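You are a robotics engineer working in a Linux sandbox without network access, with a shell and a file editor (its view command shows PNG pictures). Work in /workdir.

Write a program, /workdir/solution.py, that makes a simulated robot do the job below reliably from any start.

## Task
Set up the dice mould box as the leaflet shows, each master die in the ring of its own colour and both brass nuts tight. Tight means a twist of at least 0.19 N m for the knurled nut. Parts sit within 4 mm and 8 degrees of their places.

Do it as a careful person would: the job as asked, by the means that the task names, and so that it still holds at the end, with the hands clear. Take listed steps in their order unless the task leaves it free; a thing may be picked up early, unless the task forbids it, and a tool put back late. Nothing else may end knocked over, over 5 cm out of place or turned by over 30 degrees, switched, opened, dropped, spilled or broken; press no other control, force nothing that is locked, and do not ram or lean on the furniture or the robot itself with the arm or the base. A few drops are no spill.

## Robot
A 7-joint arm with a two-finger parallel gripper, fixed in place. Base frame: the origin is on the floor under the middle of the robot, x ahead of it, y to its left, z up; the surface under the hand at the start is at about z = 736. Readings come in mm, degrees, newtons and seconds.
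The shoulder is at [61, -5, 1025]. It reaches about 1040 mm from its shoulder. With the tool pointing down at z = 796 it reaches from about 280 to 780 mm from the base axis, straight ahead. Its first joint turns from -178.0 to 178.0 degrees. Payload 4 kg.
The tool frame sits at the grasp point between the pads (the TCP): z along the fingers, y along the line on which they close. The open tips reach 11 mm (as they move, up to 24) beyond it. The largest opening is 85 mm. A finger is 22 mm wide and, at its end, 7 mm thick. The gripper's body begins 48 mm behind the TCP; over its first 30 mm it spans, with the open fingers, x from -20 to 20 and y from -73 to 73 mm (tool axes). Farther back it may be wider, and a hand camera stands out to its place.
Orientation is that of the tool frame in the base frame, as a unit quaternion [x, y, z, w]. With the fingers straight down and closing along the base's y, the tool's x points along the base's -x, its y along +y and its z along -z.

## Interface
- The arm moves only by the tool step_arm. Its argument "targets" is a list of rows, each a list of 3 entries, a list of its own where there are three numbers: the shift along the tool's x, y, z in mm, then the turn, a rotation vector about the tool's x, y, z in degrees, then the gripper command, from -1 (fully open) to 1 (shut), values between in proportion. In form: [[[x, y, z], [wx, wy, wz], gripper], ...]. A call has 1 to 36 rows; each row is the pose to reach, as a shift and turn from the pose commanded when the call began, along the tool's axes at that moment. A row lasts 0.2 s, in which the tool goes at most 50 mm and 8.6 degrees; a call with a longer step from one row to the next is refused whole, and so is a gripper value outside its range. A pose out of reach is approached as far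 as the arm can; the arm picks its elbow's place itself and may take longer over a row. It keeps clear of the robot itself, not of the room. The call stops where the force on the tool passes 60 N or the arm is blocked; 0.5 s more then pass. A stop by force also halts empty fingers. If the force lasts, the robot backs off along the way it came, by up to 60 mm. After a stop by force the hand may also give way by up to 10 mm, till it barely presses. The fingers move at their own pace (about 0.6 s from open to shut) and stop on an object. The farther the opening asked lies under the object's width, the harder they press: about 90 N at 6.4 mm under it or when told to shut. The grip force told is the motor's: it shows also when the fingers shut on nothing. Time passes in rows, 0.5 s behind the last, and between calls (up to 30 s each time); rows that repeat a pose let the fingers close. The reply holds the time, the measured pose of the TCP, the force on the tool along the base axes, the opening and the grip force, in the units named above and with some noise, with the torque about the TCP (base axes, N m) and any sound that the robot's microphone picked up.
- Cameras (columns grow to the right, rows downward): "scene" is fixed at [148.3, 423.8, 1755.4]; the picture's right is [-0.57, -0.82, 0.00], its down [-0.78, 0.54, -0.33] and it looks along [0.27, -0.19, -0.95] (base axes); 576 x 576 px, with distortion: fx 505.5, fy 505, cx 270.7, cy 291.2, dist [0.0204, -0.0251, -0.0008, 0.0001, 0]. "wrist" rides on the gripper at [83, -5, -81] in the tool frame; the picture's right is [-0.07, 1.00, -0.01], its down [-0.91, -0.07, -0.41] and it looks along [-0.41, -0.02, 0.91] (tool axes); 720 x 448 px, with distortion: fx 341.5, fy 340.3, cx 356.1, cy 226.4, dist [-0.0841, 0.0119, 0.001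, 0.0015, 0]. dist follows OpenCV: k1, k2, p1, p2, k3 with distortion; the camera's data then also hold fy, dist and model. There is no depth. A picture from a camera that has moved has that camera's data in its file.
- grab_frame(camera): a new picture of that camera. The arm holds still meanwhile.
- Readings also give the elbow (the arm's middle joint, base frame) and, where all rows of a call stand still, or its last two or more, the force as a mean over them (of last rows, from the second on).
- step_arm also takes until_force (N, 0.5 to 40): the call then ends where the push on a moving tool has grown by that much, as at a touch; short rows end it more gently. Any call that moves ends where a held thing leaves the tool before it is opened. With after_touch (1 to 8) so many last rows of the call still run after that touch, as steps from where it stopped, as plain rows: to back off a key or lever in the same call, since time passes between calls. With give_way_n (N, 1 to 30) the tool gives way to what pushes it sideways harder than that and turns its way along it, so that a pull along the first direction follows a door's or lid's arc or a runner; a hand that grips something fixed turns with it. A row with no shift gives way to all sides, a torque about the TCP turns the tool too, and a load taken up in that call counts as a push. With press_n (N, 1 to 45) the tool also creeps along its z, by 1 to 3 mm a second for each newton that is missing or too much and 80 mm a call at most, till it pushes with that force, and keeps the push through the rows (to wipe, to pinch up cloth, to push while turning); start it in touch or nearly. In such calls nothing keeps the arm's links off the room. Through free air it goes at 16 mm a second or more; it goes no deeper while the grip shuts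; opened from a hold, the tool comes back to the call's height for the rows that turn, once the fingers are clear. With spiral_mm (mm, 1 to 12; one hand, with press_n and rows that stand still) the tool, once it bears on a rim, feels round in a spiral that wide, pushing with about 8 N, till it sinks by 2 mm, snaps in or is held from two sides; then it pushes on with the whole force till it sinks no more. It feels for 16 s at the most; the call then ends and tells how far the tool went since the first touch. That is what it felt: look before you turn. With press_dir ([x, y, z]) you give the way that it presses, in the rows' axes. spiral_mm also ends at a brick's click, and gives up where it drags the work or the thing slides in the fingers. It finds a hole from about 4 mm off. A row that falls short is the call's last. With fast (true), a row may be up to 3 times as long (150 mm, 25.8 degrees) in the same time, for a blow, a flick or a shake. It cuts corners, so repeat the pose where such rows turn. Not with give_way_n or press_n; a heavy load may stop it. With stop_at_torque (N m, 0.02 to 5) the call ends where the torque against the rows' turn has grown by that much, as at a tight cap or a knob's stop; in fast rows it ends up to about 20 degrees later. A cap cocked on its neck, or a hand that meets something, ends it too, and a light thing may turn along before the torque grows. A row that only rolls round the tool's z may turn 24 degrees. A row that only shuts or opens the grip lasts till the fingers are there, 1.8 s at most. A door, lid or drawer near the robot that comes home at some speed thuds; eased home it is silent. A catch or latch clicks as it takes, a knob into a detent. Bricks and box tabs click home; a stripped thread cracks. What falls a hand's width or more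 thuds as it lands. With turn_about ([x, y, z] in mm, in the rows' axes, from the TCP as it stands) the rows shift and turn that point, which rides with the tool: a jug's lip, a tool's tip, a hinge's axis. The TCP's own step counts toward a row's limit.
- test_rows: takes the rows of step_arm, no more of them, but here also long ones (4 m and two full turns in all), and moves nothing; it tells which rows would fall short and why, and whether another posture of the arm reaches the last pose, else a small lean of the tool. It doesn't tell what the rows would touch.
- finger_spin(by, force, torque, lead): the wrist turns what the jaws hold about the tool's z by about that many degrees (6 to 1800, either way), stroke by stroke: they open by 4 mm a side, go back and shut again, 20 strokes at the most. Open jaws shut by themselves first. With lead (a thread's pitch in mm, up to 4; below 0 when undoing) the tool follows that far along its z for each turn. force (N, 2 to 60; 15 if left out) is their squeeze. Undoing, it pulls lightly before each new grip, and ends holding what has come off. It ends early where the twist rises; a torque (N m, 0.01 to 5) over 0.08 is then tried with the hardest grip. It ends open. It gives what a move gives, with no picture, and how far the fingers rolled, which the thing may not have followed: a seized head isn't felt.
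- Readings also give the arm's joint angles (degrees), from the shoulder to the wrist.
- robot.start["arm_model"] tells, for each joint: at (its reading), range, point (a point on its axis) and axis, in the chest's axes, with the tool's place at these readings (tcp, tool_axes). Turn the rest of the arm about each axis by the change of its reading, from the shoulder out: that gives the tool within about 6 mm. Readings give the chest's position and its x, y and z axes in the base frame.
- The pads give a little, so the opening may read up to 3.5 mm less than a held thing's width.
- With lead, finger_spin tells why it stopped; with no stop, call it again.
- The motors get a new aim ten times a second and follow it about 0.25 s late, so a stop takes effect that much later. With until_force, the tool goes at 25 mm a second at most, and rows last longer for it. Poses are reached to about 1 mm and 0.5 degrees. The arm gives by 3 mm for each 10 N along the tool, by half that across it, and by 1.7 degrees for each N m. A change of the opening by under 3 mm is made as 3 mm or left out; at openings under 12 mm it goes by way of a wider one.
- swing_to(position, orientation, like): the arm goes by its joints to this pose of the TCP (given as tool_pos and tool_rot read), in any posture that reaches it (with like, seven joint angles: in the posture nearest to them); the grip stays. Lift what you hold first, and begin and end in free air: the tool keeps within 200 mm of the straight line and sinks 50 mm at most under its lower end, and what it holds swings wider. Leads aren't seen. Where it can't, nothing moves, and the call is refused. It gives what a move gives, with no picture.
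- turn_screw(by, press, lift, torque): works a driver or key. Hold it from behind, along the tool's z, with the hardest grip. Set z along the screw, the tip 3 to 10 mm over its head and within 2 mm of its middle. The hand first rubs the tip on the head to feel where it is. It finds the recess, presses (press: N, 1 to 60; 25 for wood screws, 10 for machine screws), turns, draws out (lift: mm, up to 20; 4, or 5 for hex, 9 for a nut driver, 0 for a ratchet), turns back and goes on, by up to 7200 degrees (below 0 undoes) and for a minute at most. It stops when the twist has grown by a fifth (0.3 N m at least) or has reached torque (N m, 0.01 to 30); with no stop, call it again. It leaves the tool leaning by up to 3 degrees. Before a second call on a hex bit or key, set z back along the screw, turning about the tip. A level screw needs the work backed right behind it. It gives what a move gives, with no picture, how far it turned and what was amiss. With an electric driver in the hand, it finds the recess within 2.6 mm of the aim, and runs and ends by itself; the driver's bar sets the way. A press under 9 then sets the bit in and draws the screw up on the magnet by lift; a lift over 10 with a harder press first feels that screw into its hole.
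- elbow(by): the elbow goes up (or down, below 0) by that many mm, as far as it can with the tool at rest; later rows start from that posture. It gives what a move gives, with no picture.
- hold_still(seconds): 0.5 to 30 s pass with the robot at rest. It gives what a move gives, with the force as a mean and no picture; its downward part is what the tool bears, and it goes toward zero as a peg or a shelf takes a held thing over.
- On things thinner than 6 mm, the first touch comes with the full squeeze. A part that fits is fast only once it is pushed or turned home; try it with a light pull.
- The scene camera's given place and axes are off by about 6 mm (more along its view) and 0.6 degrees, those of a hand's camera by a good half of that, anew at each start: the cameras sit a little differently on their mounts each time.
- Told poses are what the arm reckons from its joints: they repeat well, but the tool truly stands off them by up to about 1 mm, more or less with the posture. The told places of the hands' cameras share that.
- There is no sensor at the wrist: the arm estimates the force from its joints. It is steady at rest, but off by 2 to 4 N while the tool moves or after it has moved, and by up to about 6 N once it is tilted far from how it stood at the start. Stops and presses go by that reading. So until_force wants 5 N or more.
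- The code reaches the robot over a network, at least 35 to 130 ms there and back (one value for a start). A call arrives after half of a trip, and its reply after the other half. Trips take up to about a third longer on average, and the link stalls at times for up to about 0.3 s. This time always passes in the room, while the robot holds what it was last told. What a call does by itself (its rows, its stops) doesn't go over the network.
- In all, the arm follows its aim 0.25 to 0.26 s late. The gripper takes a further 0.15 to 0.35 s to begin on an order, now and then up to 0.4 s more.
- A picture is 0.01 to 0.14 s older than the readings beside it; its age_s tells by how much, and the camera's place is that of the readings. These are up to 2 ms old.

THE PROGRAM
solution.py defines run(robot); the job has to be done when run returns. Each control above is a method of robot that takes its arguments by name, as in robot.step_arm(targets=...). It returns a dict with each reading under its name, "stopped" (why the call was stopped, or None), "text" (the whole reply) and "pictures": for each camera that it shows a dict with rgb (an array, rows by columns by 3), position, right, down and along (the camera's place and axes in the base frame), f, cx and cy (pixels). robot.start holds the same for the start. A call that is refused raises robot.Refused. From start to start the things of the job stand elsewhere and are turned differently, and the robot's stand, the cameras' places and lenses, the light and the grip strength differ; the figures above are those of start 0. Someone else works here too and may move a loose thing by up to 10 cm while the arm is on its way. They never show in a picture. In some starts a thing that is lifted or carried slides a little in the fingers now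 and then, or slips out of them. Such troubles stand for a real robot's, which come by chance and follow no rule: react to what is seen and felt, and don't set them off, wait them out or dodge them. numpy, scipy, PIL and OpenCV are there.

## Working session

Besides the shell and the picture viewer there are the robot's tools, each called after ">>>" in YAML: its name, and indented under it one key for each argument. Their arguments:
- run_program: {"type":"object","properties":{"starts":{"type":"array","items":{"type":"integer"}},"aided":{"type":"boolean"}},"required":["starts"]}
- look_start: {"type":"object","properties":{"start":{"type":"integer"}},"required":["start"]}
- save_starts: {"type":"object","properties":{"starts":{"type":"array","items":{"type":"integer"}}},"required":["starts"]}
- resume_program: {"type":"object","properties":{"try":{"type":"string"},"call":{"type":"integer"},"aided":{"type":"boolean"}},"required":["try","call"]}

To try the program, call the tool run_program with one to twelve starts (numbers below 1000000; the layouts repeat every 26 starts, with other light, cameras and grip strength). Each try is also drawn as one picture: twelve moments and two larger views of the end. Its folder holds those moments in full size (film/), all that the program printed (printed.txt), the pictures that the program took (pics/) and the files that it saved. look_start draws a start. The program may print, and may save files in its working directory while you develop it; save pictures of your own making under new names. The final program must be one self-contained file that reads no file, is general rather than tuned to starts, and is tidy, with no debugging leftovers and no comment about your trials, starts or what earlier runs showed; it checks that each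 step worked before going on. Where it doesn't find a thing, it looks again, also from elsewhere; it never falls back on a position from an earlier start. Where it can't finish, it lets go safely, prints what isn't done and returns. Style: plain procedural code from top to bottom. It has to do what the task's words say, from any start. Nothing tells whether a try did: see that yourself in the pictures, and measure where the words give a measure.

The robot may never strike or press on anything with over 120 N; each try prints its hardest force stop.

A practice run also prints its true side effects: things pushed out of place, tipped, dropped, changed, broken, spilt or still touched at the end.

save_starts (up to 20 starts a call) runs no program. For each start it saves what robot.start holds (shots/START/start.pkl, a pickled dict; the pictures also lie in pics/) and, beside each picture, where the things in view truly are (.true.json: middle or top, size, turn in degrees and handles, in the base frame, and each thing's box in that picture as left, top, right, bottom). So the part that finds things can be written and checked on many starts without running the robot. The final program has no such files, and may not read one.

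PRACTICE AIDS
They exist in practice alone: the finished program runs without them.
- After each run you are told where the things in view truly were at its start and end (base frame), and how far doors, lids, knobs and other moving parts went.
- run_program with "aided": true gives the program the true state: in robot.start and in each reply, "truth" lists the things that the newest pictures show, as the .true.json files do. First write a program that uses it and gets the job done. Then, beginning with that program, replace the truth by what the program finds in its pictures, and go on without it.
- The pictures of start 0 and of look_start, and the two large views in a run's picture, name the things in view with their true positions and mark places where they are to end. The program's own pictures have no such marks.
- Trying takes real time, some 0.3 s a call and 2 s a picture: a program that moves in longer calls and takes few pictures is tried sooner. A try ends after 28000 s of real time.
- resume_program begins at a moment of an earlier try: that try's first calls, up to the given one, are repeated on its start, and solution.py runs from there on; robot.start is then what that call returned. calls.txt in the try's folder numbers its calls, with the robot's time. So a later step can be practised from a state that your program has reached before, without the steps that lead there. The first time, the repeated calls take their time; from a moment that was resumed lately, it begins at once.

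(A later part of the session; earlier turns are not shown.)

>>> run_program:
  starts: [539,540,541,542,543,544,545,546,547,548,549,550]

```text
start 539: the program ran to its end; ended at 2445 s after 1309 calls; force stops 0; side effects: none; picture: runs/057_start539/film.png
truly, at the start (base frame, mm): mould plate middle [547.0, 211.0, 773.0], turned -77.0 degrees; four-sided master die middle [483.0, 509.0, 751.0], turned 76.0 degrees; six-sided master die middle [465.0, 397.0, 755.0], turned -52.0 degrees; eight-sided master die middle [606.0, 472.0, 754.0], turned 10.0 degrees; ten-sided master die middle [419.0, 445.0, 754.0], turned -140.0 degrees; percentile master die middle [749.0, 503.0, 754.0], turned -52.0 degrees; twelve-sided master die middle [414.0, 189.0, 754.0], turned 152.0 degrees; twenty-sided master die middle [385.0, 102.0, 754.0], turned -155.0 degrees; register cone middle [624.0, 542.0, 745.0], turned -158.0 degrees; register cone middle [790.0, 228.0, 745.0], turned 38.0 degrees; register cone middle [590.0, 431.0, 745.0], turned -152.0 degrees; register cone middle [543.0, 443.0, 745.0], turned -95.0 degrees; short mould wall middle [535.0, -76.0, 764.0], turned -85.0 degrees; short mould wall middle [574.0, -73.0, 764.0], turned -85.0 degrees; long mould wall middle [613.0, -69.0, 764.0], turned -85.0 degrees; long mould wall middle [652.0, -65.0, 764.0], turned -85.0 degrees
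truly, at the end (base frame, mm): mould plate middle [545.0, 209.0, 773.0], turned -78.0 degrees; four-sided master die middle [517.0, 254.0, 762.0], turned -22.0 degrees; six-sided master die middle [524.0, 221.0, 766.0], turned 4.0 degrees; eight-sided master die middle [530.0, 189.0, 765.0], turned 73.0 degrees; ten-sided master die middle [537.0, 156.0, 765.0], turned -164.0 degrees; percentile master die middle [555.0, 246.0, 765.0], turned -16.0 degrees; twelve-sided master die middle [563.0, 213.0, 765.0], turned -170.0 degrees; twenty-sided master die middle [570.0, 180.0, 766.0], turned -160.0 degrees; register cone middle [525.0, 132.0, 756.0], turned -146.0 degrees; register cone middle [496.0, 271.0, 756.0], turned -12.0 degrees; register cone middle [595.0, 147.0, 756.0], turned -179.0 degrees; register cone middle [566.0, 286.0, 756.0], turned -92.0 degrees; short mould wall middle [528.0, 291.0, 768.0], turned 12.0 degrees; short mould wall middle [563.0, 127.0, 768.0], turned 12.0 degrees; long mould wall middle [593.0, 219.0, 768.0], turned 102.0 degrees; clamp frame middle [546.0, 209.0, 803.0], turned -78.0 degrees
fitting the blue die: it is not where it was seen
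fitting a cone: it slipped out of the fingers
The first nut bears a twist of 0.53 N m.
The second nut bears a twist of 1.03 N m.
The first nut bears a twist of 0.95 N m.
The second nut bears a twist of 1.46 N m.
The mould box is set up and both nuts are tight.

start 540: the program ran to its end; ended at 2192 s after 1251 calls; force stops 0; side effects: none; picture: runs/057_start540/film.png
truly, at the start (base frame, mm): mould plate middle [532.0, 219.0, 789.0], turned -98.0 degrees; four-sided master die middle [609.0, 672.0, 765.0], turned -54.0 degrees; six-sided master die middle [384.0, 336.0, 769.0], turned 58.0 degrees; eight-sided master die middle [646.0, 457.0, 768.0], turned 128.0 degrees; ten-sided master die middle [439.0, 242.0, 768.0], turned -177.0 degrees; percentile master die middle [306.0, 528.0, 768.0], turned -17.0 degrees; twelve-sided master die middle [719.0, 370.0, 768.0], turned 27.0 degrees; twenty-sided master die middle [629.0, 623.0, 769.0], turned 28.0 degrees; register cone middle [368.0, 173.0, 758.0], turned -111.0 degrees; register cone middle [444.0, 469.0, 758.0], turned -60.0 degrees; register cone middle [599.0, 417.0, 758.0], turned 18.0 degrees; register cone middle [373.0, 472.0, 758.0], turned -53.0 degrees; short mould wall middle [488.0, -50.0, 779.0], turned -91.0 degrees; short mould wall middle [530.0, -51.0, 779.0], turned -91.0 degrees; long mould wall middle [572.0, -52.0, 779.0], turned -91.0 degrees; long mould wall middle [613.0, -52.0, 779.0], turned -91.0 degrees
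truly, at the end (base frame, mm): mould plate middle [529.0, 219.0, 789.0], turned -100.0 degrees; four-sided master die middle [519.0, 276.0, 776.0], turned -37.0 degrees; six-sided master die middle [513.0, 241.0, 781.0], turned 91.0 degrees; eight-sided master die middle [507.0, 205.0, 780.0], turned 169.0 degrees; ten-sided master die middle [501.0, 170.0, 779.0], turned -159.0 degrees; percentile master die middle [553.0, 251.0, 779.0], turned -31.0 degrees; twelve-sided master die middle [548.0, 217.0, 780.0], turned 42.0 degrees; twenty-sided master die middle [542.0, 181.0, 780.0], turned 0.0 degrees; register cone middle [504.0, 301.0, 770.0], turned 166.0 degrees; register cone middle [580.0, 288.0, 770.0], turned 15.0 degrees; register cone middle [555.0, 138.0, 770.0], turned -89.0 degrees; short mould wall middle [545.0, 308.0, 783.0], turned -9.0 degrees; short mould wall middle [515.0, 131.0, 783.0], turned 170.0 degrees; long mould wall middle [478.0, 228.0, 783.0], turned 80.0 degrees; long mould wall middle [581.0, 211.0, 783.0], turned 80.0 degrees; clamp frame middle [530.0, 220.0, 820.0], turned 80.0 degrees
fitting the red die: it is not where it was seen
fitting a short wall: it slipped out of the fingers
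fitting a short wall: it slipped out of the fingers
The first nut bears a twist of 0.47 N m.
The second nut bears a twist of 0.89 N m.
The first nut bears a twist of 0.74 N m.
The second nut bears a twist of 0.86 N m.
The mould box is set up and both nuts are tight.

start 541: the program ran to its end; ended at 2162 s after 1170 calls; force stops 0; side effects: none; picture: runs/057_start541/film.png
truly, at the start (base frame, mm): mould plate middle [464.0, 3.0, 779.0], turned -172.0 degrees; four-sided master die middle [573.0, 149.0, 755.0], turned 106.0 degrees; six-sided master die middle [501.0, 212.0, 760.0], turned -106.0 degrees; eight-sided master die middle [863.0, 290.0, 759.0], turned 86.0 degrees; ten-sided master die middle [811.0, 267.0, 758.0], turned 98.0 degrees; percentile master die middle [522.0, 430.0, 758.0], turned -91.0 degrees; twelve-sided master die middle [612.0, 224.0, 758.0], turned 73.0 degrees; twenty-sided master die middle [504.0, 327.0, 759.0], turned 154.0 degrees; register cone middle [646.0, 433.0, 749.0], turned -4.0 degrees; register cone middle [410.0, 115.0, 749.0], turned -92.0 degrees; register cone middle [689.0, 199.0, 749.0], turned 9.0 degrees; register cone middle [547.0, 288.0, 749.0], turned 168.0 degrees; short mould wall middle [488.0, -235.0, 770.0], turned -93.0 degrees; short mould wall middle [529.0, -237.0, 770.0], turned -93.0 degrees; long mould wall middle [571.0, -240.0, 770.0], turned -93.0 degrees; long mould wall middle [613.0, -242.0, 770.0], turned -93.0 degrees
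truly, at the end (base frame, mm): mould plate middle [464.0, 5.0, 779.0], turned -172.0 degrees; four-sided master die middle [514.0, 32.0, 767.0], turned 113.0 degrees; six-sided master die middle [478.0, 27.0, 772.0], turned -123.0 degrees; eight-sided master die middle [443.0, 21.0, 771.0], turned 49.0 degrees; ten-sided master die middle [408.0, 16.0, 770.0], turned 72.0 degrees; percentile master die middle [502.0, -9.0, 770.0], turned -141.0 degrees; twelve-sided master die middle [466.0, -14.0, 770.0], turned 45.0 degrees; twenty-sided master die middle [431.0, -19.0, 771.0], turned 111.0 degrees; register cone middle [534.0, 55.0, 761.0], turned 17.0 degrees; register cone middle [393.0, -45.0, 761.0], turned -118.0 degrees; register cone middle [382.0, 32.0, 761.0], turned -45.0 degrees; register cone middle [545.0, -23.0, 761.0], turned 56.0 degrees; short mould wall middle [553.0, 17.0, 774.0], turned -82.0 degrees; short mould wall middle [374.0, -8.0, 773.0], turned -82.0 degrees; long mould wall middle [456.0, 56.0, 773.0], turned 8.0 degrees; long mould wall middle [472.0, -48.0, 773.0], turned 8.0 degrees
fitting a cone: it slipped out of the fingers
fitting a cone: the fingers did not get hold of it
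fitting a nut: it slipped out of the fingers
The first nut bears a twist of 0.45 N m.
The second nut bears a twist of 0.41 N m.
The first nut bears a twist of 0.64 N m.
The second nut bears a twist of 0.64 N m.
The mould box is set up and both nuts are tight.

start 542: the program ran to its end; ended at 1703 s after 1028 calls; force stops 0; side effects: none; picture: runs/057_start542/film.png
truly, at the start (base frame, mm): mould plate middle [202.0, -445.0, 789.0], turned 107.0 degrees; four-sided master die middle [632.0, -348.0, 766.0], turned -179.0 degrees; six-sided master die middle [602.0, -403.0, 771.0], turned -112.0 degrees; eight-sided master die middle [541.0, -238.0, 770.0], turned -114.0 degrees; ten-sided master die middle [647.0, -558.0, 769.0], turned -129.0 degrees; percentile master die middle [336.0, -428.0, 769.0], turned 130.0 degrees; twelve-sided master die middle [521.0, -325.0, 769.0], turned -174.0 degrees; twenty-sided master die middle [565.0, -509.0, 770.0], turned 178.0 degrees; register cone middle [452.0, -436.0, 760.0], turned 158.0 degrees; register cone middle [334.0, -564.0, 760.0], turned -29.0 degrees; register cone middle [412.0, -459.0, 760.0], turned 0.0 degrees; register cone middle [369.0, -385.0, 760.0], turned -51.0 degrees; short mould wall middle [58.0, -662.0, 780.0], turned -141.0 degrees; short mould wall middle [82.0, -693.0, 780.0], turned -141.0 degrees; long mould wall middle [107.0, -723.0, 780.0], turned -141.0 degrees; long mould wall middle [131.0, -754.0, 780.0], turned -141.0 degrees
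truly, at the end (base frame, mm): mould plate middle [208.0, -449.0, 789.0], turned 92.0 degrees; four-sided master die middle [229.0, -498.0, 777.0], turned 154.0 degrees; six-sided master die middle [228.0, -464.0, 782.0], turned -163.0 degrees; eight-sided master die middle [227.0, -431.0, 781.0], turned -175.0 degrees; ten-sided master die middle [225.0, -398.0, 780.0], turned 157.0 degrees; percentile master die middle [192.0, -482.0, 780.0], turned 100.0 degrees; twelve-sided master die middle [191.0, -449.0, 781.0], turned 133.0 degrees; twenty-sided master die middle [190.0, -416.0, 781.0], turned 136.0 degrees; register cone middle [170.0, -378.0, 771.0], turned 118.0 degrees; register cone middle [175.0, -521.0, 771.0], turned -54.0 degrees; register cone middle [242.0, -376.0, 771.0], turned -82.0 degrees; register cone middle [247.0, -519.0, 771.0], turned -43.0 degrees; short mould wall middle [211.0, -533.0, 783.0], turned 2.0 degrees; short mould wall middle [205.0, -365.0, 783.0], turned 2.0 degrees; long mould wall middle [257.0, -447.0, 783.0], turned -88.0 degrees; long mould wall middle [160.0, -450.0, 783.0], turned -88.0 degrees
The first nut bears a twist of 0.54 N m.
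The second nut bears a twist of 0.49 N m.
The first nut bears a twist of 0.62 N m.
The second nut bears a twist of 0.52 N m.
The mould box is set up and both nuts are tight.

start 543: the program ran to its end; ended at 1936 s after 1105 calls; force stops 0; side effects: none; picture: runs/057_start543/film.png
truly, at the start (base frame, mm): mould plate middle [284.0, -437.0, 782.0], turned 4.0 degrees; four-sided master die middle [220.0, -311.0, 757.0], turned -12.0 degrees; six-sided master die middle [621.0, -238.0, 762.0], turned 54.0 degrees; eight-sided master die middle [434.0, -734.0, 761.0], turned 10.0 degrees; ten-sided master die middle [494.0, -448.0, 760.0], turned 85.0 degrees; percentile master die middle [571.0, -318.0, 760.0], turned 135.0 degrees; twelve-sided master die middle [664.0, -489.0, 760.0], turned -41.0 degrees; twenty-sided master die middle [525.0, -530.0, 761.0], turned -120.0 degrees; register cone middle [600.0, -598.0, 750.0], turned 11.0 degrees; register cone middle [452.0, -596.0, 750.0], turned 151.0 degrees; register cone middle [527.0, -435.0, 750.0], turned -131.0 degrees; register cone middle [477.0, -554.0, 750.0], turned -126.0 degrees; short mould wall middle [-6.0, -472.0, 771.0], turned -177.0 degrees; short mould wall middle [-3.0, -514.0, 771.0], turned -177.0 degrees; long mould wall middle [-1.0, -556.0, 771.0], turned -177.0 degrees; long mould wall middle [1.0, -598.0, 771.0], turned -177.0 degrees
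truly, at the end (base frame, mm): mould plate middle [283.0, -433.0, 782.0], turned 2.0 degrees; four-sided master die middle [230.0, -455.0, 769.0], turned -97.0 degrees; six-sided master die middle [266.0, -455.0, 774.0], turned 80.0 degrees; eight-sided master die middle [302.0, -453.0, 773.0], turned 74.0 degrees; ten-sided master die middle [339.0, -451.0, 772.0], turned 58.0 degrees; percentile master die middle [246.0, -416.0, 772.0], turned 139.0 degrees; twelve-sided master die middle [282.0, -414.0, 772.0], turned -31.0 degrees; twenty-sided master die middle [319.0, -413.0, 773.0], turned -130.0 degrees; register cone middle [207.0, -476.0, 762.0], turned -73.0 degrees; register cone middle [204.0, -398.0, 762.0], turned 120.0 degrees; register cone middle [359.0, -391.0, 762.0], turned -146.0 degrees; register cone middle [362.0, -469.0, 762.0], turned -115.0 degrees; short mould wall middle [192.0, -437.0, 775.0], turned -88.0 degrees; short mould wall middle [374.0, -429.0, 775.0], turned -88.0 degrees; long mould wall middle [286.0, -486.0, 775.0], turned 2.0 degrees; long mould wall middle [281.0, -380.0, 775.0], turned 2.0 degrees
fitting a frame: it slipped out of the fingers
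The first nut bears a twist of 0.63 N m.
The second nut bears a twist of 1.10 N m.
The first nut bears a twist of 0.50 N m.
The second nut bears a twist of 1.53 N m.
The mould box is set up and both nuts are tight.

start 544: the program ran to its end; ended at 2075 s after 1241 calls; force stops 0; side effects: none; picture: runs/057_start544/film.png
truly, at the start (base frame, mm): mould plate middle [583.0, 119.0, 781.0], turned -86.0 degrees; four-sided master die middle [719.0, 504.0, 758.0], turned 93.0 degrees; six-sided master die middle [643.0, 300.0, 762.0], turned -8.0 degrees; eight-sided master die middle [498.0, 445.0, 762.0], turned 105.0 degrees; ten-sided master die middle [503.0, 272.0, 761.0], turned 176.0 degrees; percentile master die middle [757.0, 436.0, 761.0], turned -114.0 degrees; twelve-sided master die middle [539.0, 487.0, 761.0], turned 113.0 degrees; twenty-sided master die middle [454.0, 215.0, 762.0], turned 39.0 degrees; register cone middle [643.0, 431.0, 752.0], turned 180.0 degrees; register cone middle [479.0, 595.0, 752.0], turned 126.0 degrees; register cone middle [819.0, 432.0, 752.0], turned 171.0 degrees; register cone middle [401.0, 110.0, 752.0], turned 154.0 degrees; short mould wall middle [572.0, -152.0, 772.0], turned -87.0 degrees; short mould wall middle [611.0, -150.0, 772.0], turned -87.0 degrees; long mould wall middle [650.0, -148.0, 772.0], turned -87.0 degrees; long mould wall middle [689.0, -146.0, 772.0], turned -87.0 degrees
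truly, at the end (base frame, mm): mould plate middle [584.0, 119.0, 781.0], turned -86.0 degrees; four-sided master die middle [562.0, 168.0, 769.0], turned 0.0 degrees; six-sided master die middle [564.0, 134.0, 774.0], turned 57.0 degrees; eight-sided master die middle [566.0, 101.0, 773.0], turned 154.0 degrees; ten-sided master die middle [569.0, 68.0, 772.0], turned 163.0 degrees; percentile master die middle [599.0, 154.0, 772.0], turned -83.0 degrees; twelve-sided master die middle [601.0, 120.0, 773.0], turned 131.0 degrees; twenty-sided master die middle [604.0, 87.0, 773.0], turned 14.0 degrees; register cone middle [625.0, 50.0, 763.0], turned 147.0 degrees; register cone middle [552.0, 45.0, 763.0], turned 121.0 degrees; register cone middle [543.0, 188.0, 763.0], turned 71.0 degrees; register cone middle [615.0, 193.0, 763.0], turned 140.0 degrees; short mould wall middle [579.0, 203.0, 775.0], turned 4.0 degrees; short mould wall middle [589.0, 35.0, 775.0], turned 4.0 degrees; long mould wall middle [535.0, 116.0, 775.0], turned 94.0 degrees; long mould wall middle [633.0, 123.0, 775.0], turned 94.0 degrees
The first nut bears a twist of 0.32 N m.
The second nut bears a twist of 0.46 N m.
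The first nut bears a twist of 0.35 N m.
The second nut bears a twist of 0.41 N m.
The mould box is set up and both nuts are tight.

start 545: the program ran to its end; ended at 1919 s after 1103 calls; force stops 0; side effects: none; picture: runs/057_start545/film.png
truly, at the start (base frame, mm): mould plate middle [551.0, -58.0, 778.0], turned -80.0 degrees; four-sided master die middle [759.0, 357.0, 754.0], turned 127.0 degrees; six-sided master die middle [830.0, 126.0, 758.0], turned 45.0 degrees; eight-sided master die middle [577.0, 342.0, 757.0], turned -5.0 degrees; ten-sided master die middle [400.0, 125.0, 757.0], turned 136.0 degrees; percentile master die middle [492.0, 389.0, 757.0], turned 114.0 degrees; twelve-sided master die middle [594.0, 142.0, 757.0], turned -113.0 degrees; twenty-sided master die middle [831.0, 275.0, 758.0], turned -96.0 degrees; register cone middle [863.0, 105.0, 747.0], turned -81.0 degrees; register cone middle [388.0, 167.0, 747.0], turned -114.0 degrees; register cone middle [674.0, 151.0, 747.0], turned -167.0 degrees; register cone middle [420.0, 35.0, 747.0], turned 154.0 degrees; short mould wall middle [529.0, -299.0, 768.0], turned -90.0 degrees; short mould wall middle [570.0, -298.0, 768.0], turned -90.0 degrees; long mould wall middle [612.0, -298.0, 768.0], turned -90.0 degrees; long mould wall middle [654.0, -298.0, 768.0], turned -90.0 degrees
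truly, at the end (base frame, mm): mould plate middle [548.0, -55.0, 778.0], turned -79.0 degrees; four-sided master die middle [519.0, -6.0, 766.0], turned 49.0 degrees; six-sided master die middle [526.0, -41.0, 770.0], turned -44.0 degrees; eight-sided master die middle [532.0, -76.0, 769.0], turned -119.0 degrees; ten-sided master die middle [538.0, -112.0, 769.0], turned 96.0 degrees; percentile master die middle [560.0, -16.0, 769.0], turned 22.0 degrees; twelve-sided master die middle [567.0, -52.0, 769.0], turned -178.0 degrees; twenty-sided master die middle [573.0, -87.0, 770.0], turned -121.0 degrees; register cone middle [496.0, 13.0, 759.0], turned -153.0 degrees; register cone middle [573.0, 27.0, 759.0], turned -144.0 degrees; register cone middle [601.0, -124.0, 759.0], turned -171.0 degrees; register cone middle [524.0, -137.0, 759.0], turned -156.0 degrees; short mould wall middle [533.0, 33.0, 772.0], turned 10.0 degrees; short mould wall middle [565.0, -144.0, 772.0], turned 11.0 degrees; long mould wall middle [497.0, -65.0, 772.0], turned -79.0 degrees; long mould wall middle [600.0, -45.0, 772.0], turned -80.0 degrees
The first nut bears a twist of 0.42 N m.
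The second nut bears a twist of 0.43 N m.
The first nut bears a twist of 0.66 N m.
The second nut bears a twist of 0.69 N m.
The mould box is set up and both nuts are tight.

start 546: the program ran to its end; ended at 2208 s after 1213 calls; force stops 0; side effects: none; picture: runs/057_start546/film.png
truly, at the start (base frame, mm): mould plate middle [489.0, 135.0, 776.0], turned 8.0 degrees; four-sided master die middle [554.0, 571.0, 753.0], turned -100.0 degrees; six-sided master die middle [359.0, 445.0, 757.0], turned 152.0 degrees; eight-sided master die middle [537.0, 638.0, 756.0], turned -30.0 degrees; ten-sided master die middle [340.0, 527.0, 756.0], turned -93.0 degrees; percentile master die middle [663.0, 478.0, 756.0], turned -70.0 degrees; twelve-sided master die middle [316.0, 360.0, 756.0], turned 20.0 degrees; twenty-sided master die middle [620.0, 536.0, 757.0], turned -162.0 degrees; register cone middle [299.0, 445.0, 747.0], turned -60.0 degrees; register cone middle [487.0, 388.0, 747.0], turned 69.0 degrees; register cone middle [489.0, 499.0, 747.0], turned 55.0 degrees; register cone middle [689.0, 445.0, 747.0], turned -21.0 degrees; short mould wall middle [539.0, -76.0, 766.0], turned -83.0 degrees; short mould wall middle [578.0, -72.0, 766.0], turned -83.0 degrees; long mould wall middle [617.0, -67.0, 766.0], turned -83.0 degrees; long mould wall middle [656.0, -63.0, 766.0], turned -83.0 degrees
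truly, at the end (base frame, mm): mould plate middle [475.0, 132.0, 776.0], turned 5.0 degrees; four-sided master die middle [426.0, 109.0, 764.0], turned -129.0 degrees; six-sided master die middle [460.0, 112.0, 768.0], turned 100.0 degrees; eight-sided master die middle [493.0, 115.0, 768.0], turned -79.0 degrees; ten-sided master die middle [527.0, 118.0, 767.0], turned -166.0 degrees; percentile master die middle [440.0, 147.0, 767.0], turned -103.0 degrees; twelve-sided master die middle [474.0, 150.0, 767.0], turned -14.0 degrees; twenty-sided master die middle [507.0, 153.0, 768.0], turned 174.0 degrees; register cone middle [544.0, 175.0, 758.0], turned -116.0 degrees; register cone middle [550.0, 102.0, 758.0], turned -14.0 degrees; register cone middle [400.0, 163.0, 758.0], turned 26.0 degrees; register cone middle [406.0, 90.0, 758.0], turned -7.0 degrees; short mould wall middle [390.0, 126.0, 770.0], turned 95.0 degrees; short mould wall middle [560.0, 139.0, 770.0], turned 95.0 degrees; long mould wall middle [479.0, 83.0, 770.0], turned 5.0 degrees; long mould wall middle [471.0, 181.0, 770.0], turned 5.0 degrees
fitting a long wall: it slipped out of the fingers
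The first nut bears a twist of 0.45 N m.
The second nut bears a twist of 0.23 N m.
The first nut bears a twist of 0.49 N m.
The second nut bears a twist of 0.54 N m.
The mould box is set up and both nuts are tight.

start 547: the program ran to its end; ended at 1901 s after 1143 calls; force stops 0; side effects: none; picture: runs/057_start547/film.png
truly, at the start (base frame, mm): mould plate middle [498.0, -50.0, 771.0], turned -156.0 degrees; four-sided master die middle [663.0, 188.0, 747.0], turned -131.0 degrees; six-sided master die middle [365.0, 147.0, 752.0], turned -20.0 degrees; eight-sided master die middle [531.0, 429.0, 751.0], turned 146.0 degrees; ten-sided master die middle [761.0, 202.0, 750.0], turned -16.0 degrees; percentile master die middle [805.0, 235.0, 750.0], turned 70.0 degrees; twelve-sided master die middle [585.0, 253.0, 751.0], turned 168.0 degrees; twenty-sided master die middle [746.0, 242.0, 751.0], turned -28.0 degrees; register cone middle [613.0, 311.0, 741.0], turned -96.0 degrees; register cone middle [465.0, 131.0, 741.0], turned -134.0 degrees; register cone middle [737.0, 303.0, 741.0], turned -8.0 degrees; register cone middle [497.0, 516.0, 741.0], turned -107.0 degrees; short mould wall middle [548.0, -260.0, 761.0], turned -86.0 degrees; short mould wall middle [588.0, -257.0, 761.0], turned -86.0 degrees; long mould wall middle [628.0, -254.0, 761.0], turned -86.0 degrees; long mould wall middle [668.0, -251.0, 761.0], turned -86.0 degrees
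truly, at the end (base frame, mm): mould plate middle [496.0, -48.0, 771.0], turned -156.0 degrees; four-sided master die middle [536.0, -10.0, 759.0], turned -111.0 degrees; six-sided master die middle [505.0, -24.0, 763.0], turned -22.0 degrees; eight-sided master die middle [473.0, -38.0, 763.0], turned 126.0 degrees; ten-sided master die middle [441.0, -51.0, 762.0], turned -37.0 degrees; percentile master die middle [535.0, -51.0, 762.0], turned 46.0 degrees; twelve-sided master die middle [504.0, -65.0, 762.0], turned 136.0 degrees; twenty-sided master die middle [472.0, -79.0, 763.0], turned -10.0 degrees; register cone middle [579.0, -53.0, 753.0], turned -102.0 degrees; register cone middle [414.0, -44.0, 753.0], turned -174.0 degrees; register cone middle [444.0, -112.0, 753.0], turned -52.0 degrees; register cone middle [549.0, 16.0, 753.0], turned -86.0 degrees; short mould wall middle [576.0, -14.0, 765.0], turned -66.0 degrees; short mould wall middle [417.0, -84.0, 765.0], turned -66.0 degrees; long mould wall middle [476.0, -3.0, 765.0], turned 24.0 degrees; clamp frame middle [497.0, -48.0, 801.0], turned 24.0 degrees
The first nut bears a twist of 0.65 N m.
The second nut bears a twist of 0.88 N m.
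The first nut bears a twist of 0.86 N m.
The second nut bears a twist of 0.89 N m.
The mould box is set up and both nuts are tight.

start 548: the program ran to its end; ended at 1763 s after 1095 calls; force stops 0; side effects: none; picture: runs/057_start548/film.png
truly, at the start (base frame, mm): mould plate middle [299.0, -521.0, 771.0], turned -137.0 degrees; four-sided master die middle [323.0, -321.0, 748.0], turned -157.0 degrees; six-sided master die middle [694.0, -330.0, 753.0], turned 176.0 degrees; eight-sided master die middle [587.0, -280.0, 752.0], turned 119.0 degrees; ten-sided master die middle [424.0, -394.0, 751.0], turned 71.0 degrees; percentile master die middle [535.0, -253.0, 751.0], turned 152.0 degrees; twelve-sided master die middle [179.0, -468.0, 751.0], turned 174.0 degrees; twenty-sided master die middle [570.0, -156.0, 752.0], turned 155.0 degrees; register cone middle [562.0, -469.0, 742.0], turned 83.0 degrees; register cone middle [634.0, -552.0, 742.0], turned 167.0 degrees; register cone middle [442.0, -327.0, 742.0], turned 64.0 degrees; register cone middle [373.0, -280.0, 742.0], turned -165.0 degrees; short mould wall middle [62.0, -641.0, 762.0], turned -142.0 degrees; short mould wall middle [87.0, -672.0, 762.0], turned -142.0 degrees; long mould wall middle [111.0, -703.0, 762.0], turned -142.0 degrees; long mould wall middle [136.0, -734.0, 762.0], turned -142.0 degrees
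truly, at the end (base frame, mm): mould plate middle [298.0, -520.0, 771.0], turned -150.0 degrees; four-sided master die middle [332.0, -478.0, 760.0], turned 135.0 degrees; six-sided master die middle [303.0, -495.0, 764.0], turned 53.0 degrees; eight-sided master die middle [274.0, -512.0, 763.0], turned -1.0 degrees; ten-sided master die middle [245.0, -529.0, 762.0], turned 75.0 degrees; percentile master die middle [336.0, -518.0, 762.0], turned 61.0 degrees; twelve-sided master die middle [307.0, -535.0, 763.0], turned 130.0 degrees; twenty-sided master die middle [278.0, -552.0, 763.0], turned 97.0 degrees; register cone middle [379.0, -515.0, 753.0], turned 52.0 degrees; register cone middle [254.0, -588.0, 753.0], turned 44.0 degrees; register cone middle [217.0, -525.0, 753.0], turned -137.0 degrees; short mould wall middle [372.0, -477.0, 766.0], turned -60.0 degrees; short mould wall middle [225.0, -563.0, 766.0], turned -60.0 degrees; long mould wall middle [273.0, -477.0, 766.0], turned -150.0 degrees; long mould wall middle [323.0, -563.0, 765.0], turned -150.0 degrees; clamp frame middle [298.0, -521.0, 801.0], turned -150.0 degrees
The first nut bears a twist of 0.42 N m.
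The second nut bears a twist of 0.41 N m.
The first nut bears a twist of 0.35 N m.
The second nut bears a twist of 0.38 N m.
The mould box is set up and both nuts are tight.

start 549: the program ran to its end; ended at 2088 s after 1185 calls; force stops 0; side effects: none; picture: runs/057_start549/film.png
truly, at the start (base frame, mm): mould plate middle [560.0, 144.0, 783.0], turned -82.0 degrees; four-sided master die middle [769.0, 355.0, 758.0], turned -81.0 degrees; six-sided master die middle [471.0, 306.0, 763.0], turned 34.0 degrees; eight-sided master die middle [363.0, 394.0, 762.0], turned 101.0 degrees; ten-sided master die middle [474.0, 518.0, 761.0], turned -60.0 degrees; percentile master die middle [693.0, 289.0, 761.0], turned -122.0 degrees; twelve-sided master die middle [553.0, 326.0, 762.0], turned 139.0 degrees; twenty-sided master die middle [329.0, 111.0, 762.0], turned 48.0 degrees; register cone middle [393.0, 259.0, 752.0], turned 166.0 degrees; register cone middle [398.0, 482.0, 752.0], turned 154.0 degrees; register cone middle [657.0, 445.0, 752.0], turned -135.0 degrees; register cone middle [629.0, 333.0, 752.0], turned -174.0 degrees; short mould wall middle [552.0, -142.0, 773.0], turned -84.0 degrees; short mould wall middle [595.0, -137.0, 773.0], turned -84.0 degrees; long mould wall middle [637.0, -132.0, 773.0], turned -84.0 degrees; long mould wall middle [680.0, -128.0, 773.0], turned -84.0 degrees
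truly, at the end (base frame, mm): mould plate middle [555.0, 146.0, 783.0], turned -94.0 degrees; four-sided master die middle [538.0, 202.0, 770.0], turned -172.0 degrees; six-sided master die middle [536.0, 165.0, 775.0], turned 69.0 degrees; eight-sided master die middle [533.0, 129.0, 774.0], turned 137.0 degrees; ten-sided master die middle [531.0, 92.0, 773.0], turned -130.0 degrees; percentile master die middle [576.0, 181.0, 773.0], turned -90.0 degrees; twelve-sided master die middle [574.0, 144.0, 774.0], turned 162.0 degrees; twenty-sided master die middle [572.0, 108.0, 775.0], turned 104.0 degrees; register cone middle [590.0, 65.0, 764.0], turned 127.0 degrees; register cone middle [510.0, 70.0, 764.0], turned 125.0 degrees; register cone middle [520.0, 226.0, 764.0], turned 155.0 degrees; register cone middle [600.0, 222.0, 764.0], turned 152.0 degrees; short mould wall middle [561.0, 238.0, 777.0], turned -4.0 degrees; short mould wall middle [549.0, 53.0, 777.0], turned -4.0 degrees; long mould wall middle [501.0, 149.0, 777.0], turned 86.0 degrees; long mould wall middle [608.0, 142.0, 777.0], turned 86.0 degrees
fitting the purple die: it slipped out of the fingers
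fitting the yellow die: it is not where it was seen
The first nut bears a twist of 0.49 N m.
The second nut bears a twist of 0.45 N m.
The first nut bears a twist of 0.45 N m.
The second nut bears a twist of 0.50 N m.
The mould box is set up and both nuts are tight.

start 550: the program ran to its end; ended at 2052 s after 1178 calls; force stops 0; side effects: none; picture: runs/057_start550/film.png
truly, at the start (base frame, mm): mould plate middle [550.0, 137.0, 791.0], turned -81.0 degrees; four-sided master die middle [536.0, 360.0, 766.0], turned -168.0 degrees; six-sided master die middle [564.0, 544.0, 771.0], turned -30.0 degrees; eight-sided master die middle [388.0, 153.0, 770.0], turned 157.0 degrees; ten-sided master die middle [506.0, 440.0, 769.0], turned 136.0 degrees; percentile master die middle [700.0, 437.0, 769.0], turned 161.0 degrees; twelve-sided master die middle [435.0, 585.0, 770.0], turned -128.0 degrees; twenty-sided master die middle [484.0, 532.0, 770.0], turned 66.0 degrees; register cone middle [588.0, 348.0, 760.0], turned -140.0 degrees; register cone middle [458.0, 346.0, 760.0], turned 173.0 degrees; register cone middle [603.0, 435.0, 760.0], turned 176.0 degrees; register cone middle [448.0, 395.0, 760.0], turned 4.0 degrees; short mould wall middle [517.0, -142.0, 781.0], turned -86.0 degrees; short mould wall middle [560.0, -139.0, 781.0], turned -86.0 degrees; long mould wall middle [603.0, -136.0, 781.0], turned -86.0 degrees; long mould wall middle [646.0, -133.0, 781.0], turned -86.0 degrees
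truly, at the end (base frame, mm): mould plate middle [549.0, 137.0, 791.0], turned -81.0 degrees; four-sided master die middle [519.0, 189.0, 779.0], turned 104.0 degrees; six-sided master die middle [526.0, 153.0, 783.0], turned 23.0 degrees; eight-sided master die middle [532.0, 116.0, 782.0], turned -127.0 degrees; ten-sided master die middle [537.0, 79.0, 782.0], turned 85.0 degrees; percentile master die middle [562.0, 177.0, 782.0], turned -164.0 degrees; twelve-sided master die middle [568.0, 140.0, 782.0], turned -117.0 degrees; twenty-sided master die middle [574.0, 104.0, 783.0], turned 23.0 degrees; register cone middle [522.0, 52.0, 772.0], turned -134.0 degrees; register cone middle [601.0, 66.0, 772.0], turned 142.0 degrees; register cone middle [576.0, 222.0, 772.0], turned 147.0 degrees; register cone middle [497.0, 209.0, 772.0], turned -63.0 degrees; short mould wall middle [534.0, 229.0, 785.0], turned 9.0 degrees; short mould wall middle [564.0, 46.0, 785.0], turned 9.0 degrees; long mould wall middle [495.0, 129.0, 785.0], turned 99.0 degrees; long mould wall middle [602.0, 146.0, 785.0], turned 99.0 degrees
fitting a nut: it is not where it was seen
The first nut bears a twist of 0.58 N m.
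The second nut bears a twist of 0.38 N m.
The first nut bears a twist of 0.79 N m.
The second nut bears a twist of 0.50 N m.
The mould box is set up and both nuts are tight.
```

```bash
cd /workdir/dev; cat > ends.py <<'E'
# last hand-camera picture of each try, zoomed on the box
import glob,sys,cv2,numpy as np
ims=[]
for d in sorted(glob.glob(f'/workdir/runs/{sys.argv[1]}_start*')):
    f=max(glob.glob(d+'/pics/*wrist.png'),key=lambda f:int(f.split('/')[-1].split('_')[0]))
    im=cv2.resize(cv2.imread(f)[60:380,190:530],None,fx=1.3,fy=1.3,interpolation=cv2.INTER_CUBIC);cv2.putText(im,d.split('start')[-1],(4,24),0,.8,(255,255,255),2);ims.append(im)
while len(ims)%4: ims.append(ims[0]*0)
cv2.imwrite('/workdir/m1.png',np.vstack([np.hstack(ims[i:i+4]) for i in range(0,len(ims),4)]))
E
python3 ends.py 057
```

```text
(no output)
```

View /workdir/m1.png

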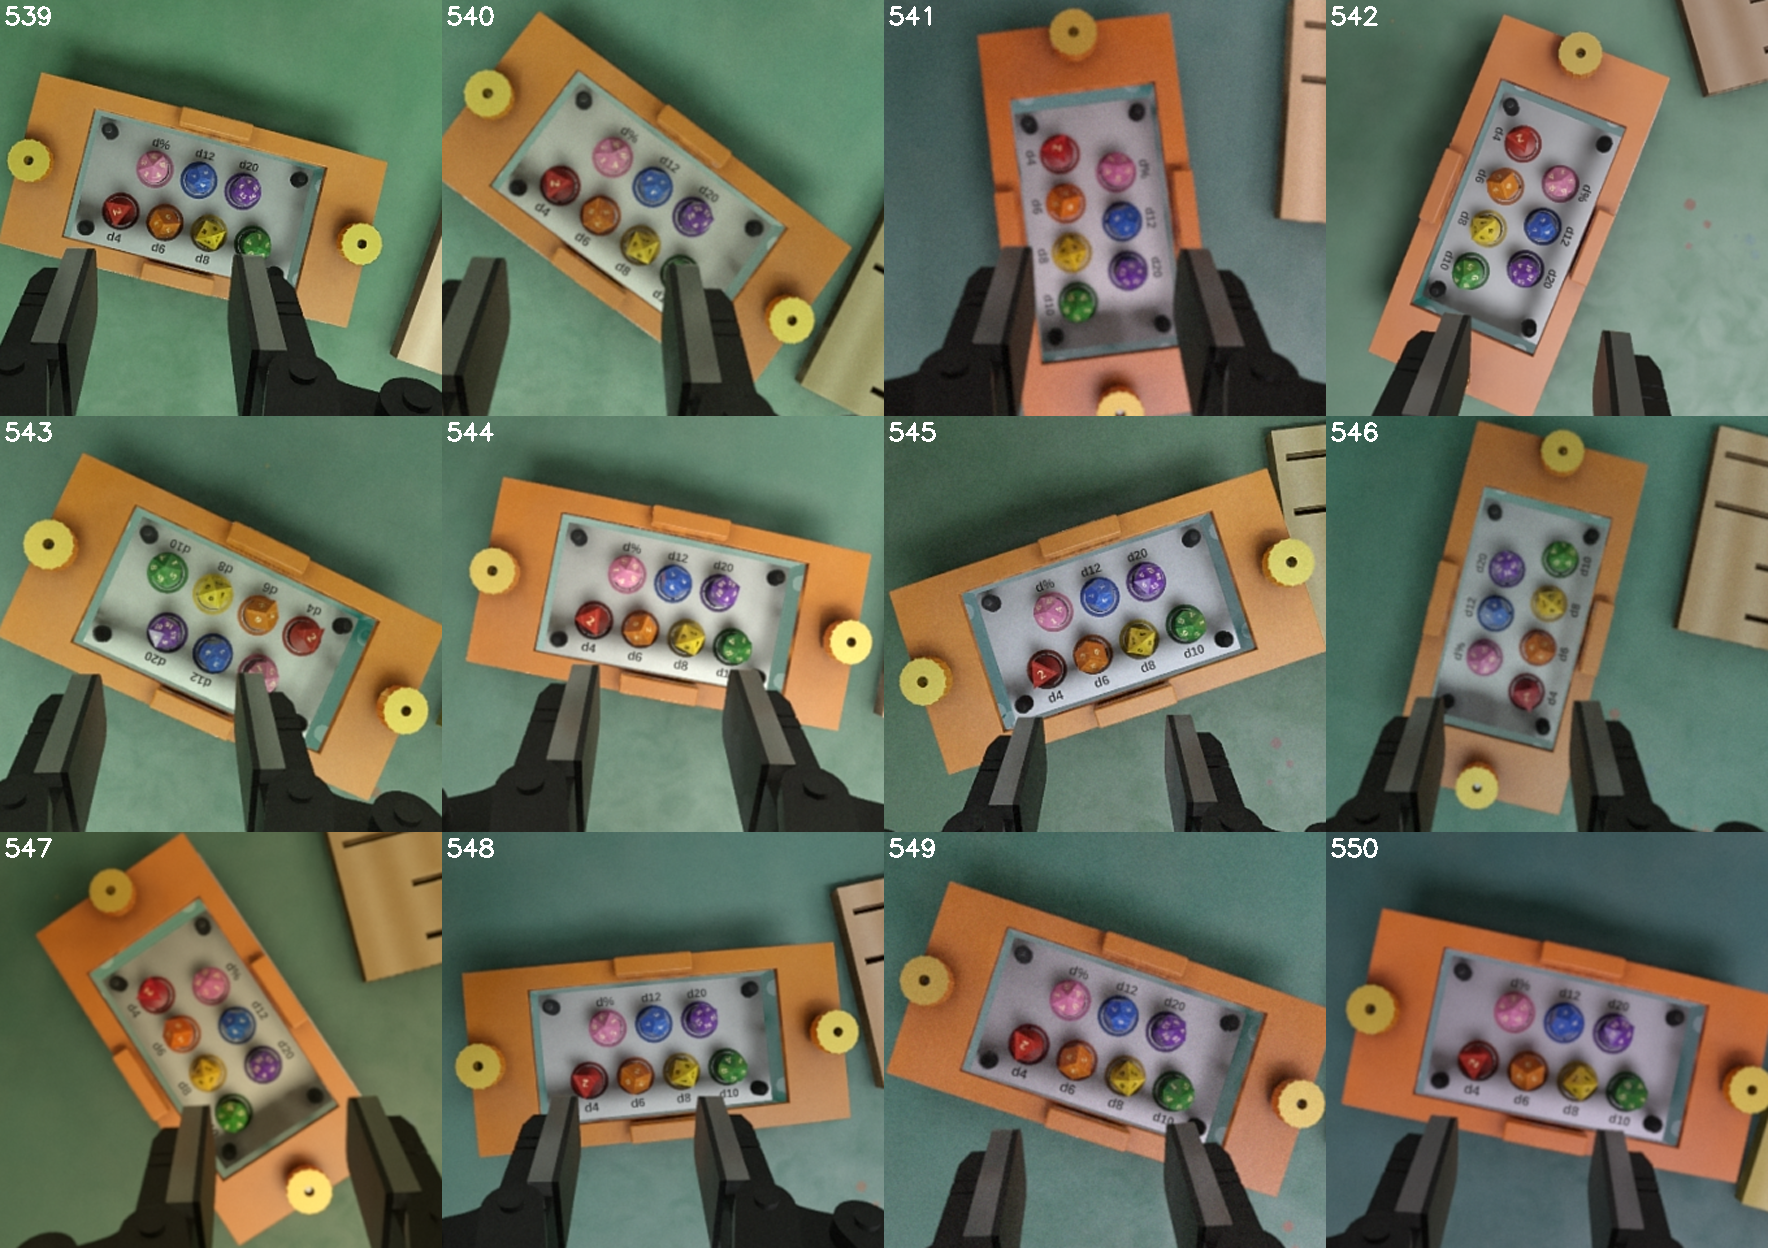

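```bash
cd /workdir; cmp solution.py dev/final_c.py && cmp solution.py runs/057_start550/solution.py && echo same; grep -n "say(\|DBG\|open(\|pickle\|truth\|imwrite\|time\.\|start [0-9]\|trial" solution.py | cut -c1-140; grep -n "print(" solution.py | cut -c1-160; awk '{ if (length($0) > m) m = length($0) } END { print "longest line", m }' solution.py; grep -n "#" solution.py | cut -c1-150
```

```text
same
685:        def misses(trial):
686:            values = start + trial @ free
1502:    for trial in range(1, 40):
1510:        index = best if deepest < rim - entry else trial
1638:            print(f"{name}: {setback}")
1740:        print(f"The {'first' if stud[0] > 0 else 'second'} nut bears a twist of {np.mean(twists[1:][-3:]):.2f} N m.")
1776:        print("Nothing is done: the mould plate was not found.")
1783:        print("Not done: " + ", ".join(dict.fromkeys(item[0] for item in to_do if not is_fitted(item[-1]))))
1785:        print("The mould box is set up and both nuts are tight.")
longest line 146
20:arm = {}   # the last reading, the commanded pose and opening, what is held, the arm's measures
21:kit = {}   # what is known of the things on the table
23:# Half lengths and half widths, places on the plate, and heights.
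38:# The round parts: usual hue; hue range and least saturation; radius and height along the body that is gripped and along the rest.
52:# For each shape: its width in the jaws, the lines along which the pads can bear on it, how far above its underside
53:# they stay while it is fitted, and how deep it goes into its seat.
62:ROUGH_TABLE = 740.0    # the table's height till it is measured
63:CREDIBLE = 0.55        # how well the pictures have to bear out a round part
64:SHORTFALL = 2.8        # a part that is this near to the bottom of its seat is surely in it
65:CLEAR_HEIGHT = 145.0   # the tool travels this far above the table
66:DRAG = 32.0            # how far a part is drawn along at a time
67:POLE = 88.0            # how far the arm can turn to the left before it meets the camera's pole
68:STROKE = 288.0         # one turn of the wrist
69:PITCH = 1.0            # of the studs
70:FLATS = 25.7           # a nut reads narrower than this when the flats of its knurl lie on the pads
71:ATTEMPTS = 24          # at each step
72:TIGHT = 0.19           # N m
79:# ---------------------------------------------------------------- poses and shapes
179:# ---------------------------------------------------------------- the arm
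363:# ---------------------------------------------------------------- the hand camera
419:# ---------------------------------------------------------------- colours
520:# ---------------------------------------------------------------- fitting shapes to pictures
702:# ---------------------------------------------------------------- finding things
1125:# ---------------------------------------------------------------- choosing a grip
1348:# ---------------------------------------------------------------- taking and fitting parts
1645:# ---------------------------------------------------------------- the nuts
1744:# ---------------------------------------------------------------- the job
```

View /workdir/runs/057_start542/film.png

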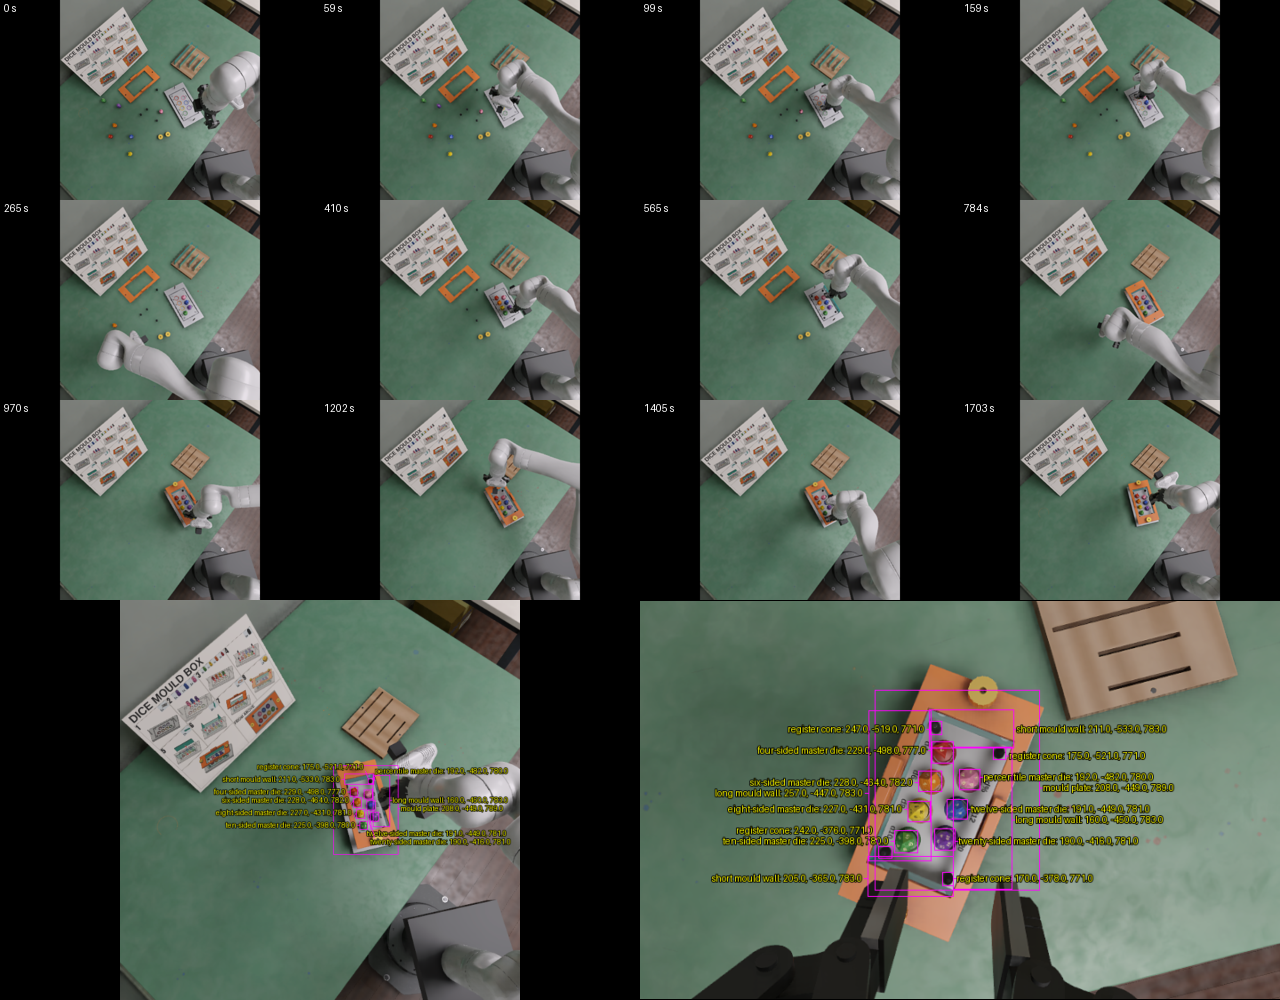

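```bash
cd /workdir && for d in runs/057_*; do cmp solution.py $d/solution.py && echo "same $d"; done; python3 -m py_compile solution.py && wc -l solution.py; grep -nE "open\(|truth|pickle|imwrite|np\.load|np\.save" solution.py; for d in runs/057_*; do echo "== $d"; cat $d/printed.txt | cut -c1-160; done
```

```text
same runs/057_start539
same runs/057_start540
same runs/057_start541
same runs/057_start542
same runs/057_start543
same runs/057_start544
same runs/057_start545
same runs/057_start546
same runs/057_start547
same runs/057_start548
same runs/057_start549
same runs/057_start550
1785 solution.py
== runs/057_start539
fitting the blue die: it is not where it was seen
fitting a cone: it slipped out of the fingers
The first nut bears a twist of 0.53 N m.
The second nut bears a twist of 1.03 N m.
The first nut bears a twist of 0.95 N m.
The second nut bears a twist of 1.46 N m.
The mould box is set up and both nuts are tight.
== runs/057_start540
fitting the red die: it is not where it was seen
fitting a short wall: it slipped out of the fingers
fitting a short wall: it slipped out of the fingers
The first nut bears a twist of 0.47 N m.
The second nut bears a twist of 0.89 N m.
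The first nut bears a twist of 0.74 N m.
The second nut bears a twist of 0.86 N m.
The mould box is set up and both nuts are tight.
== runs/057_start541
fitting a cone: it slipped out of the fingers
fitting a cone: the fingers did not get hold of it
fitting a nut: it slipped out of the fingers
The first nut bears a twist of 0.45 N m.
The second nut bears a twist of 0.41 N m.
The first nut bears a twist of 0.64 N m.
The second nut bears a twist of 0.64 N m.
The mould box is set up and both nuts are tight.
== runs/057_start542
The first nut bears a twist of 0.54 N m.
The second nut bears a twist of 0.49 N m.
The first nut bears a twist of 0.62 N m.
The second nut bears a twist of 0.52 N m.
The mould box is set up and both nuts are tight.
== runs/057_start543
fitting a frame: it slipped out of the fingers
The first nut bears a twist of 0.63 N m.
The second nut bears a twist of 1.10 N m.
The first nut bears a twist of 0.50 N m.
The second nut bears a twist of 1.53 N m.
The mould box is set up and both nuts are tight.
== runs/057_start544
The first nut bears a twist of 0.32 N m.
The second nut bears a twist of 0.46 N m.
The first nut bears a twist of 0.35 N m.
The second nut bears a twist of 0.41 N m.
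The mould box is set up and both nuts are tight.
== runs/057_start545
The first nut bears a twist of 0.42 N m.
The second nut bears a twist of 0.43 N m.
The first nut bears a twist of 0.66 N m.
The second nut bears a twist of 0.69 N m.
The mould box is set up and both nuts are tight.
== runs/057_start546
fitting a long wall: it slipped out of the fingers
The first nut bears a twist of 0.45 N m.
The second nut bears a twist of 0.23 N m.
The first nut bears a twist of 0.49 N m.
The second nut bears a twist of 0.54 N m.
The mould box is set up and both nuts are tight.
== runs/057_start547
The first nut bears a twist of 0.65 N m.
The second nut bears a twist of 0.88 N m.
The first nut bears a twist of 0.86 N m.
The second nut bears a twist of 0.89 N m.
The mould box is set up and both nuts are tight.
== runs/057_start548
The first nut bears a twist of 0.42 N m.
The second nut bears a twist of 0.41 N m.
The first nut bears a twist of 0.35 N m.
The second nut bears a twist of 0.38 N m.
The mould box is set up and both nuts are tight.
== runs/057_start549
fitting the purple die: it slipped out of the fingers
fitting the yellow die: it is not where it was seen
The first nut bears a twist of 0.49 N m.
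The second nut bears a twist of 0.45 N m.
The first nut bears a twist of 0.45 N m.
The second nut bears a twist of 0.50 N m.
The mould box is set up and both nuts are tight.
== runs/057_start550
fitting a nut: it is not where it was seen
The first nut bears a twist of 0.58 N m.
The second nut bears a twist of 0.38 N m.
The first nut bears a twist of 0.79 N m.
The second nut bears a twist of 0.50 N m.
The mould box is set up and both nuts are tight.
```

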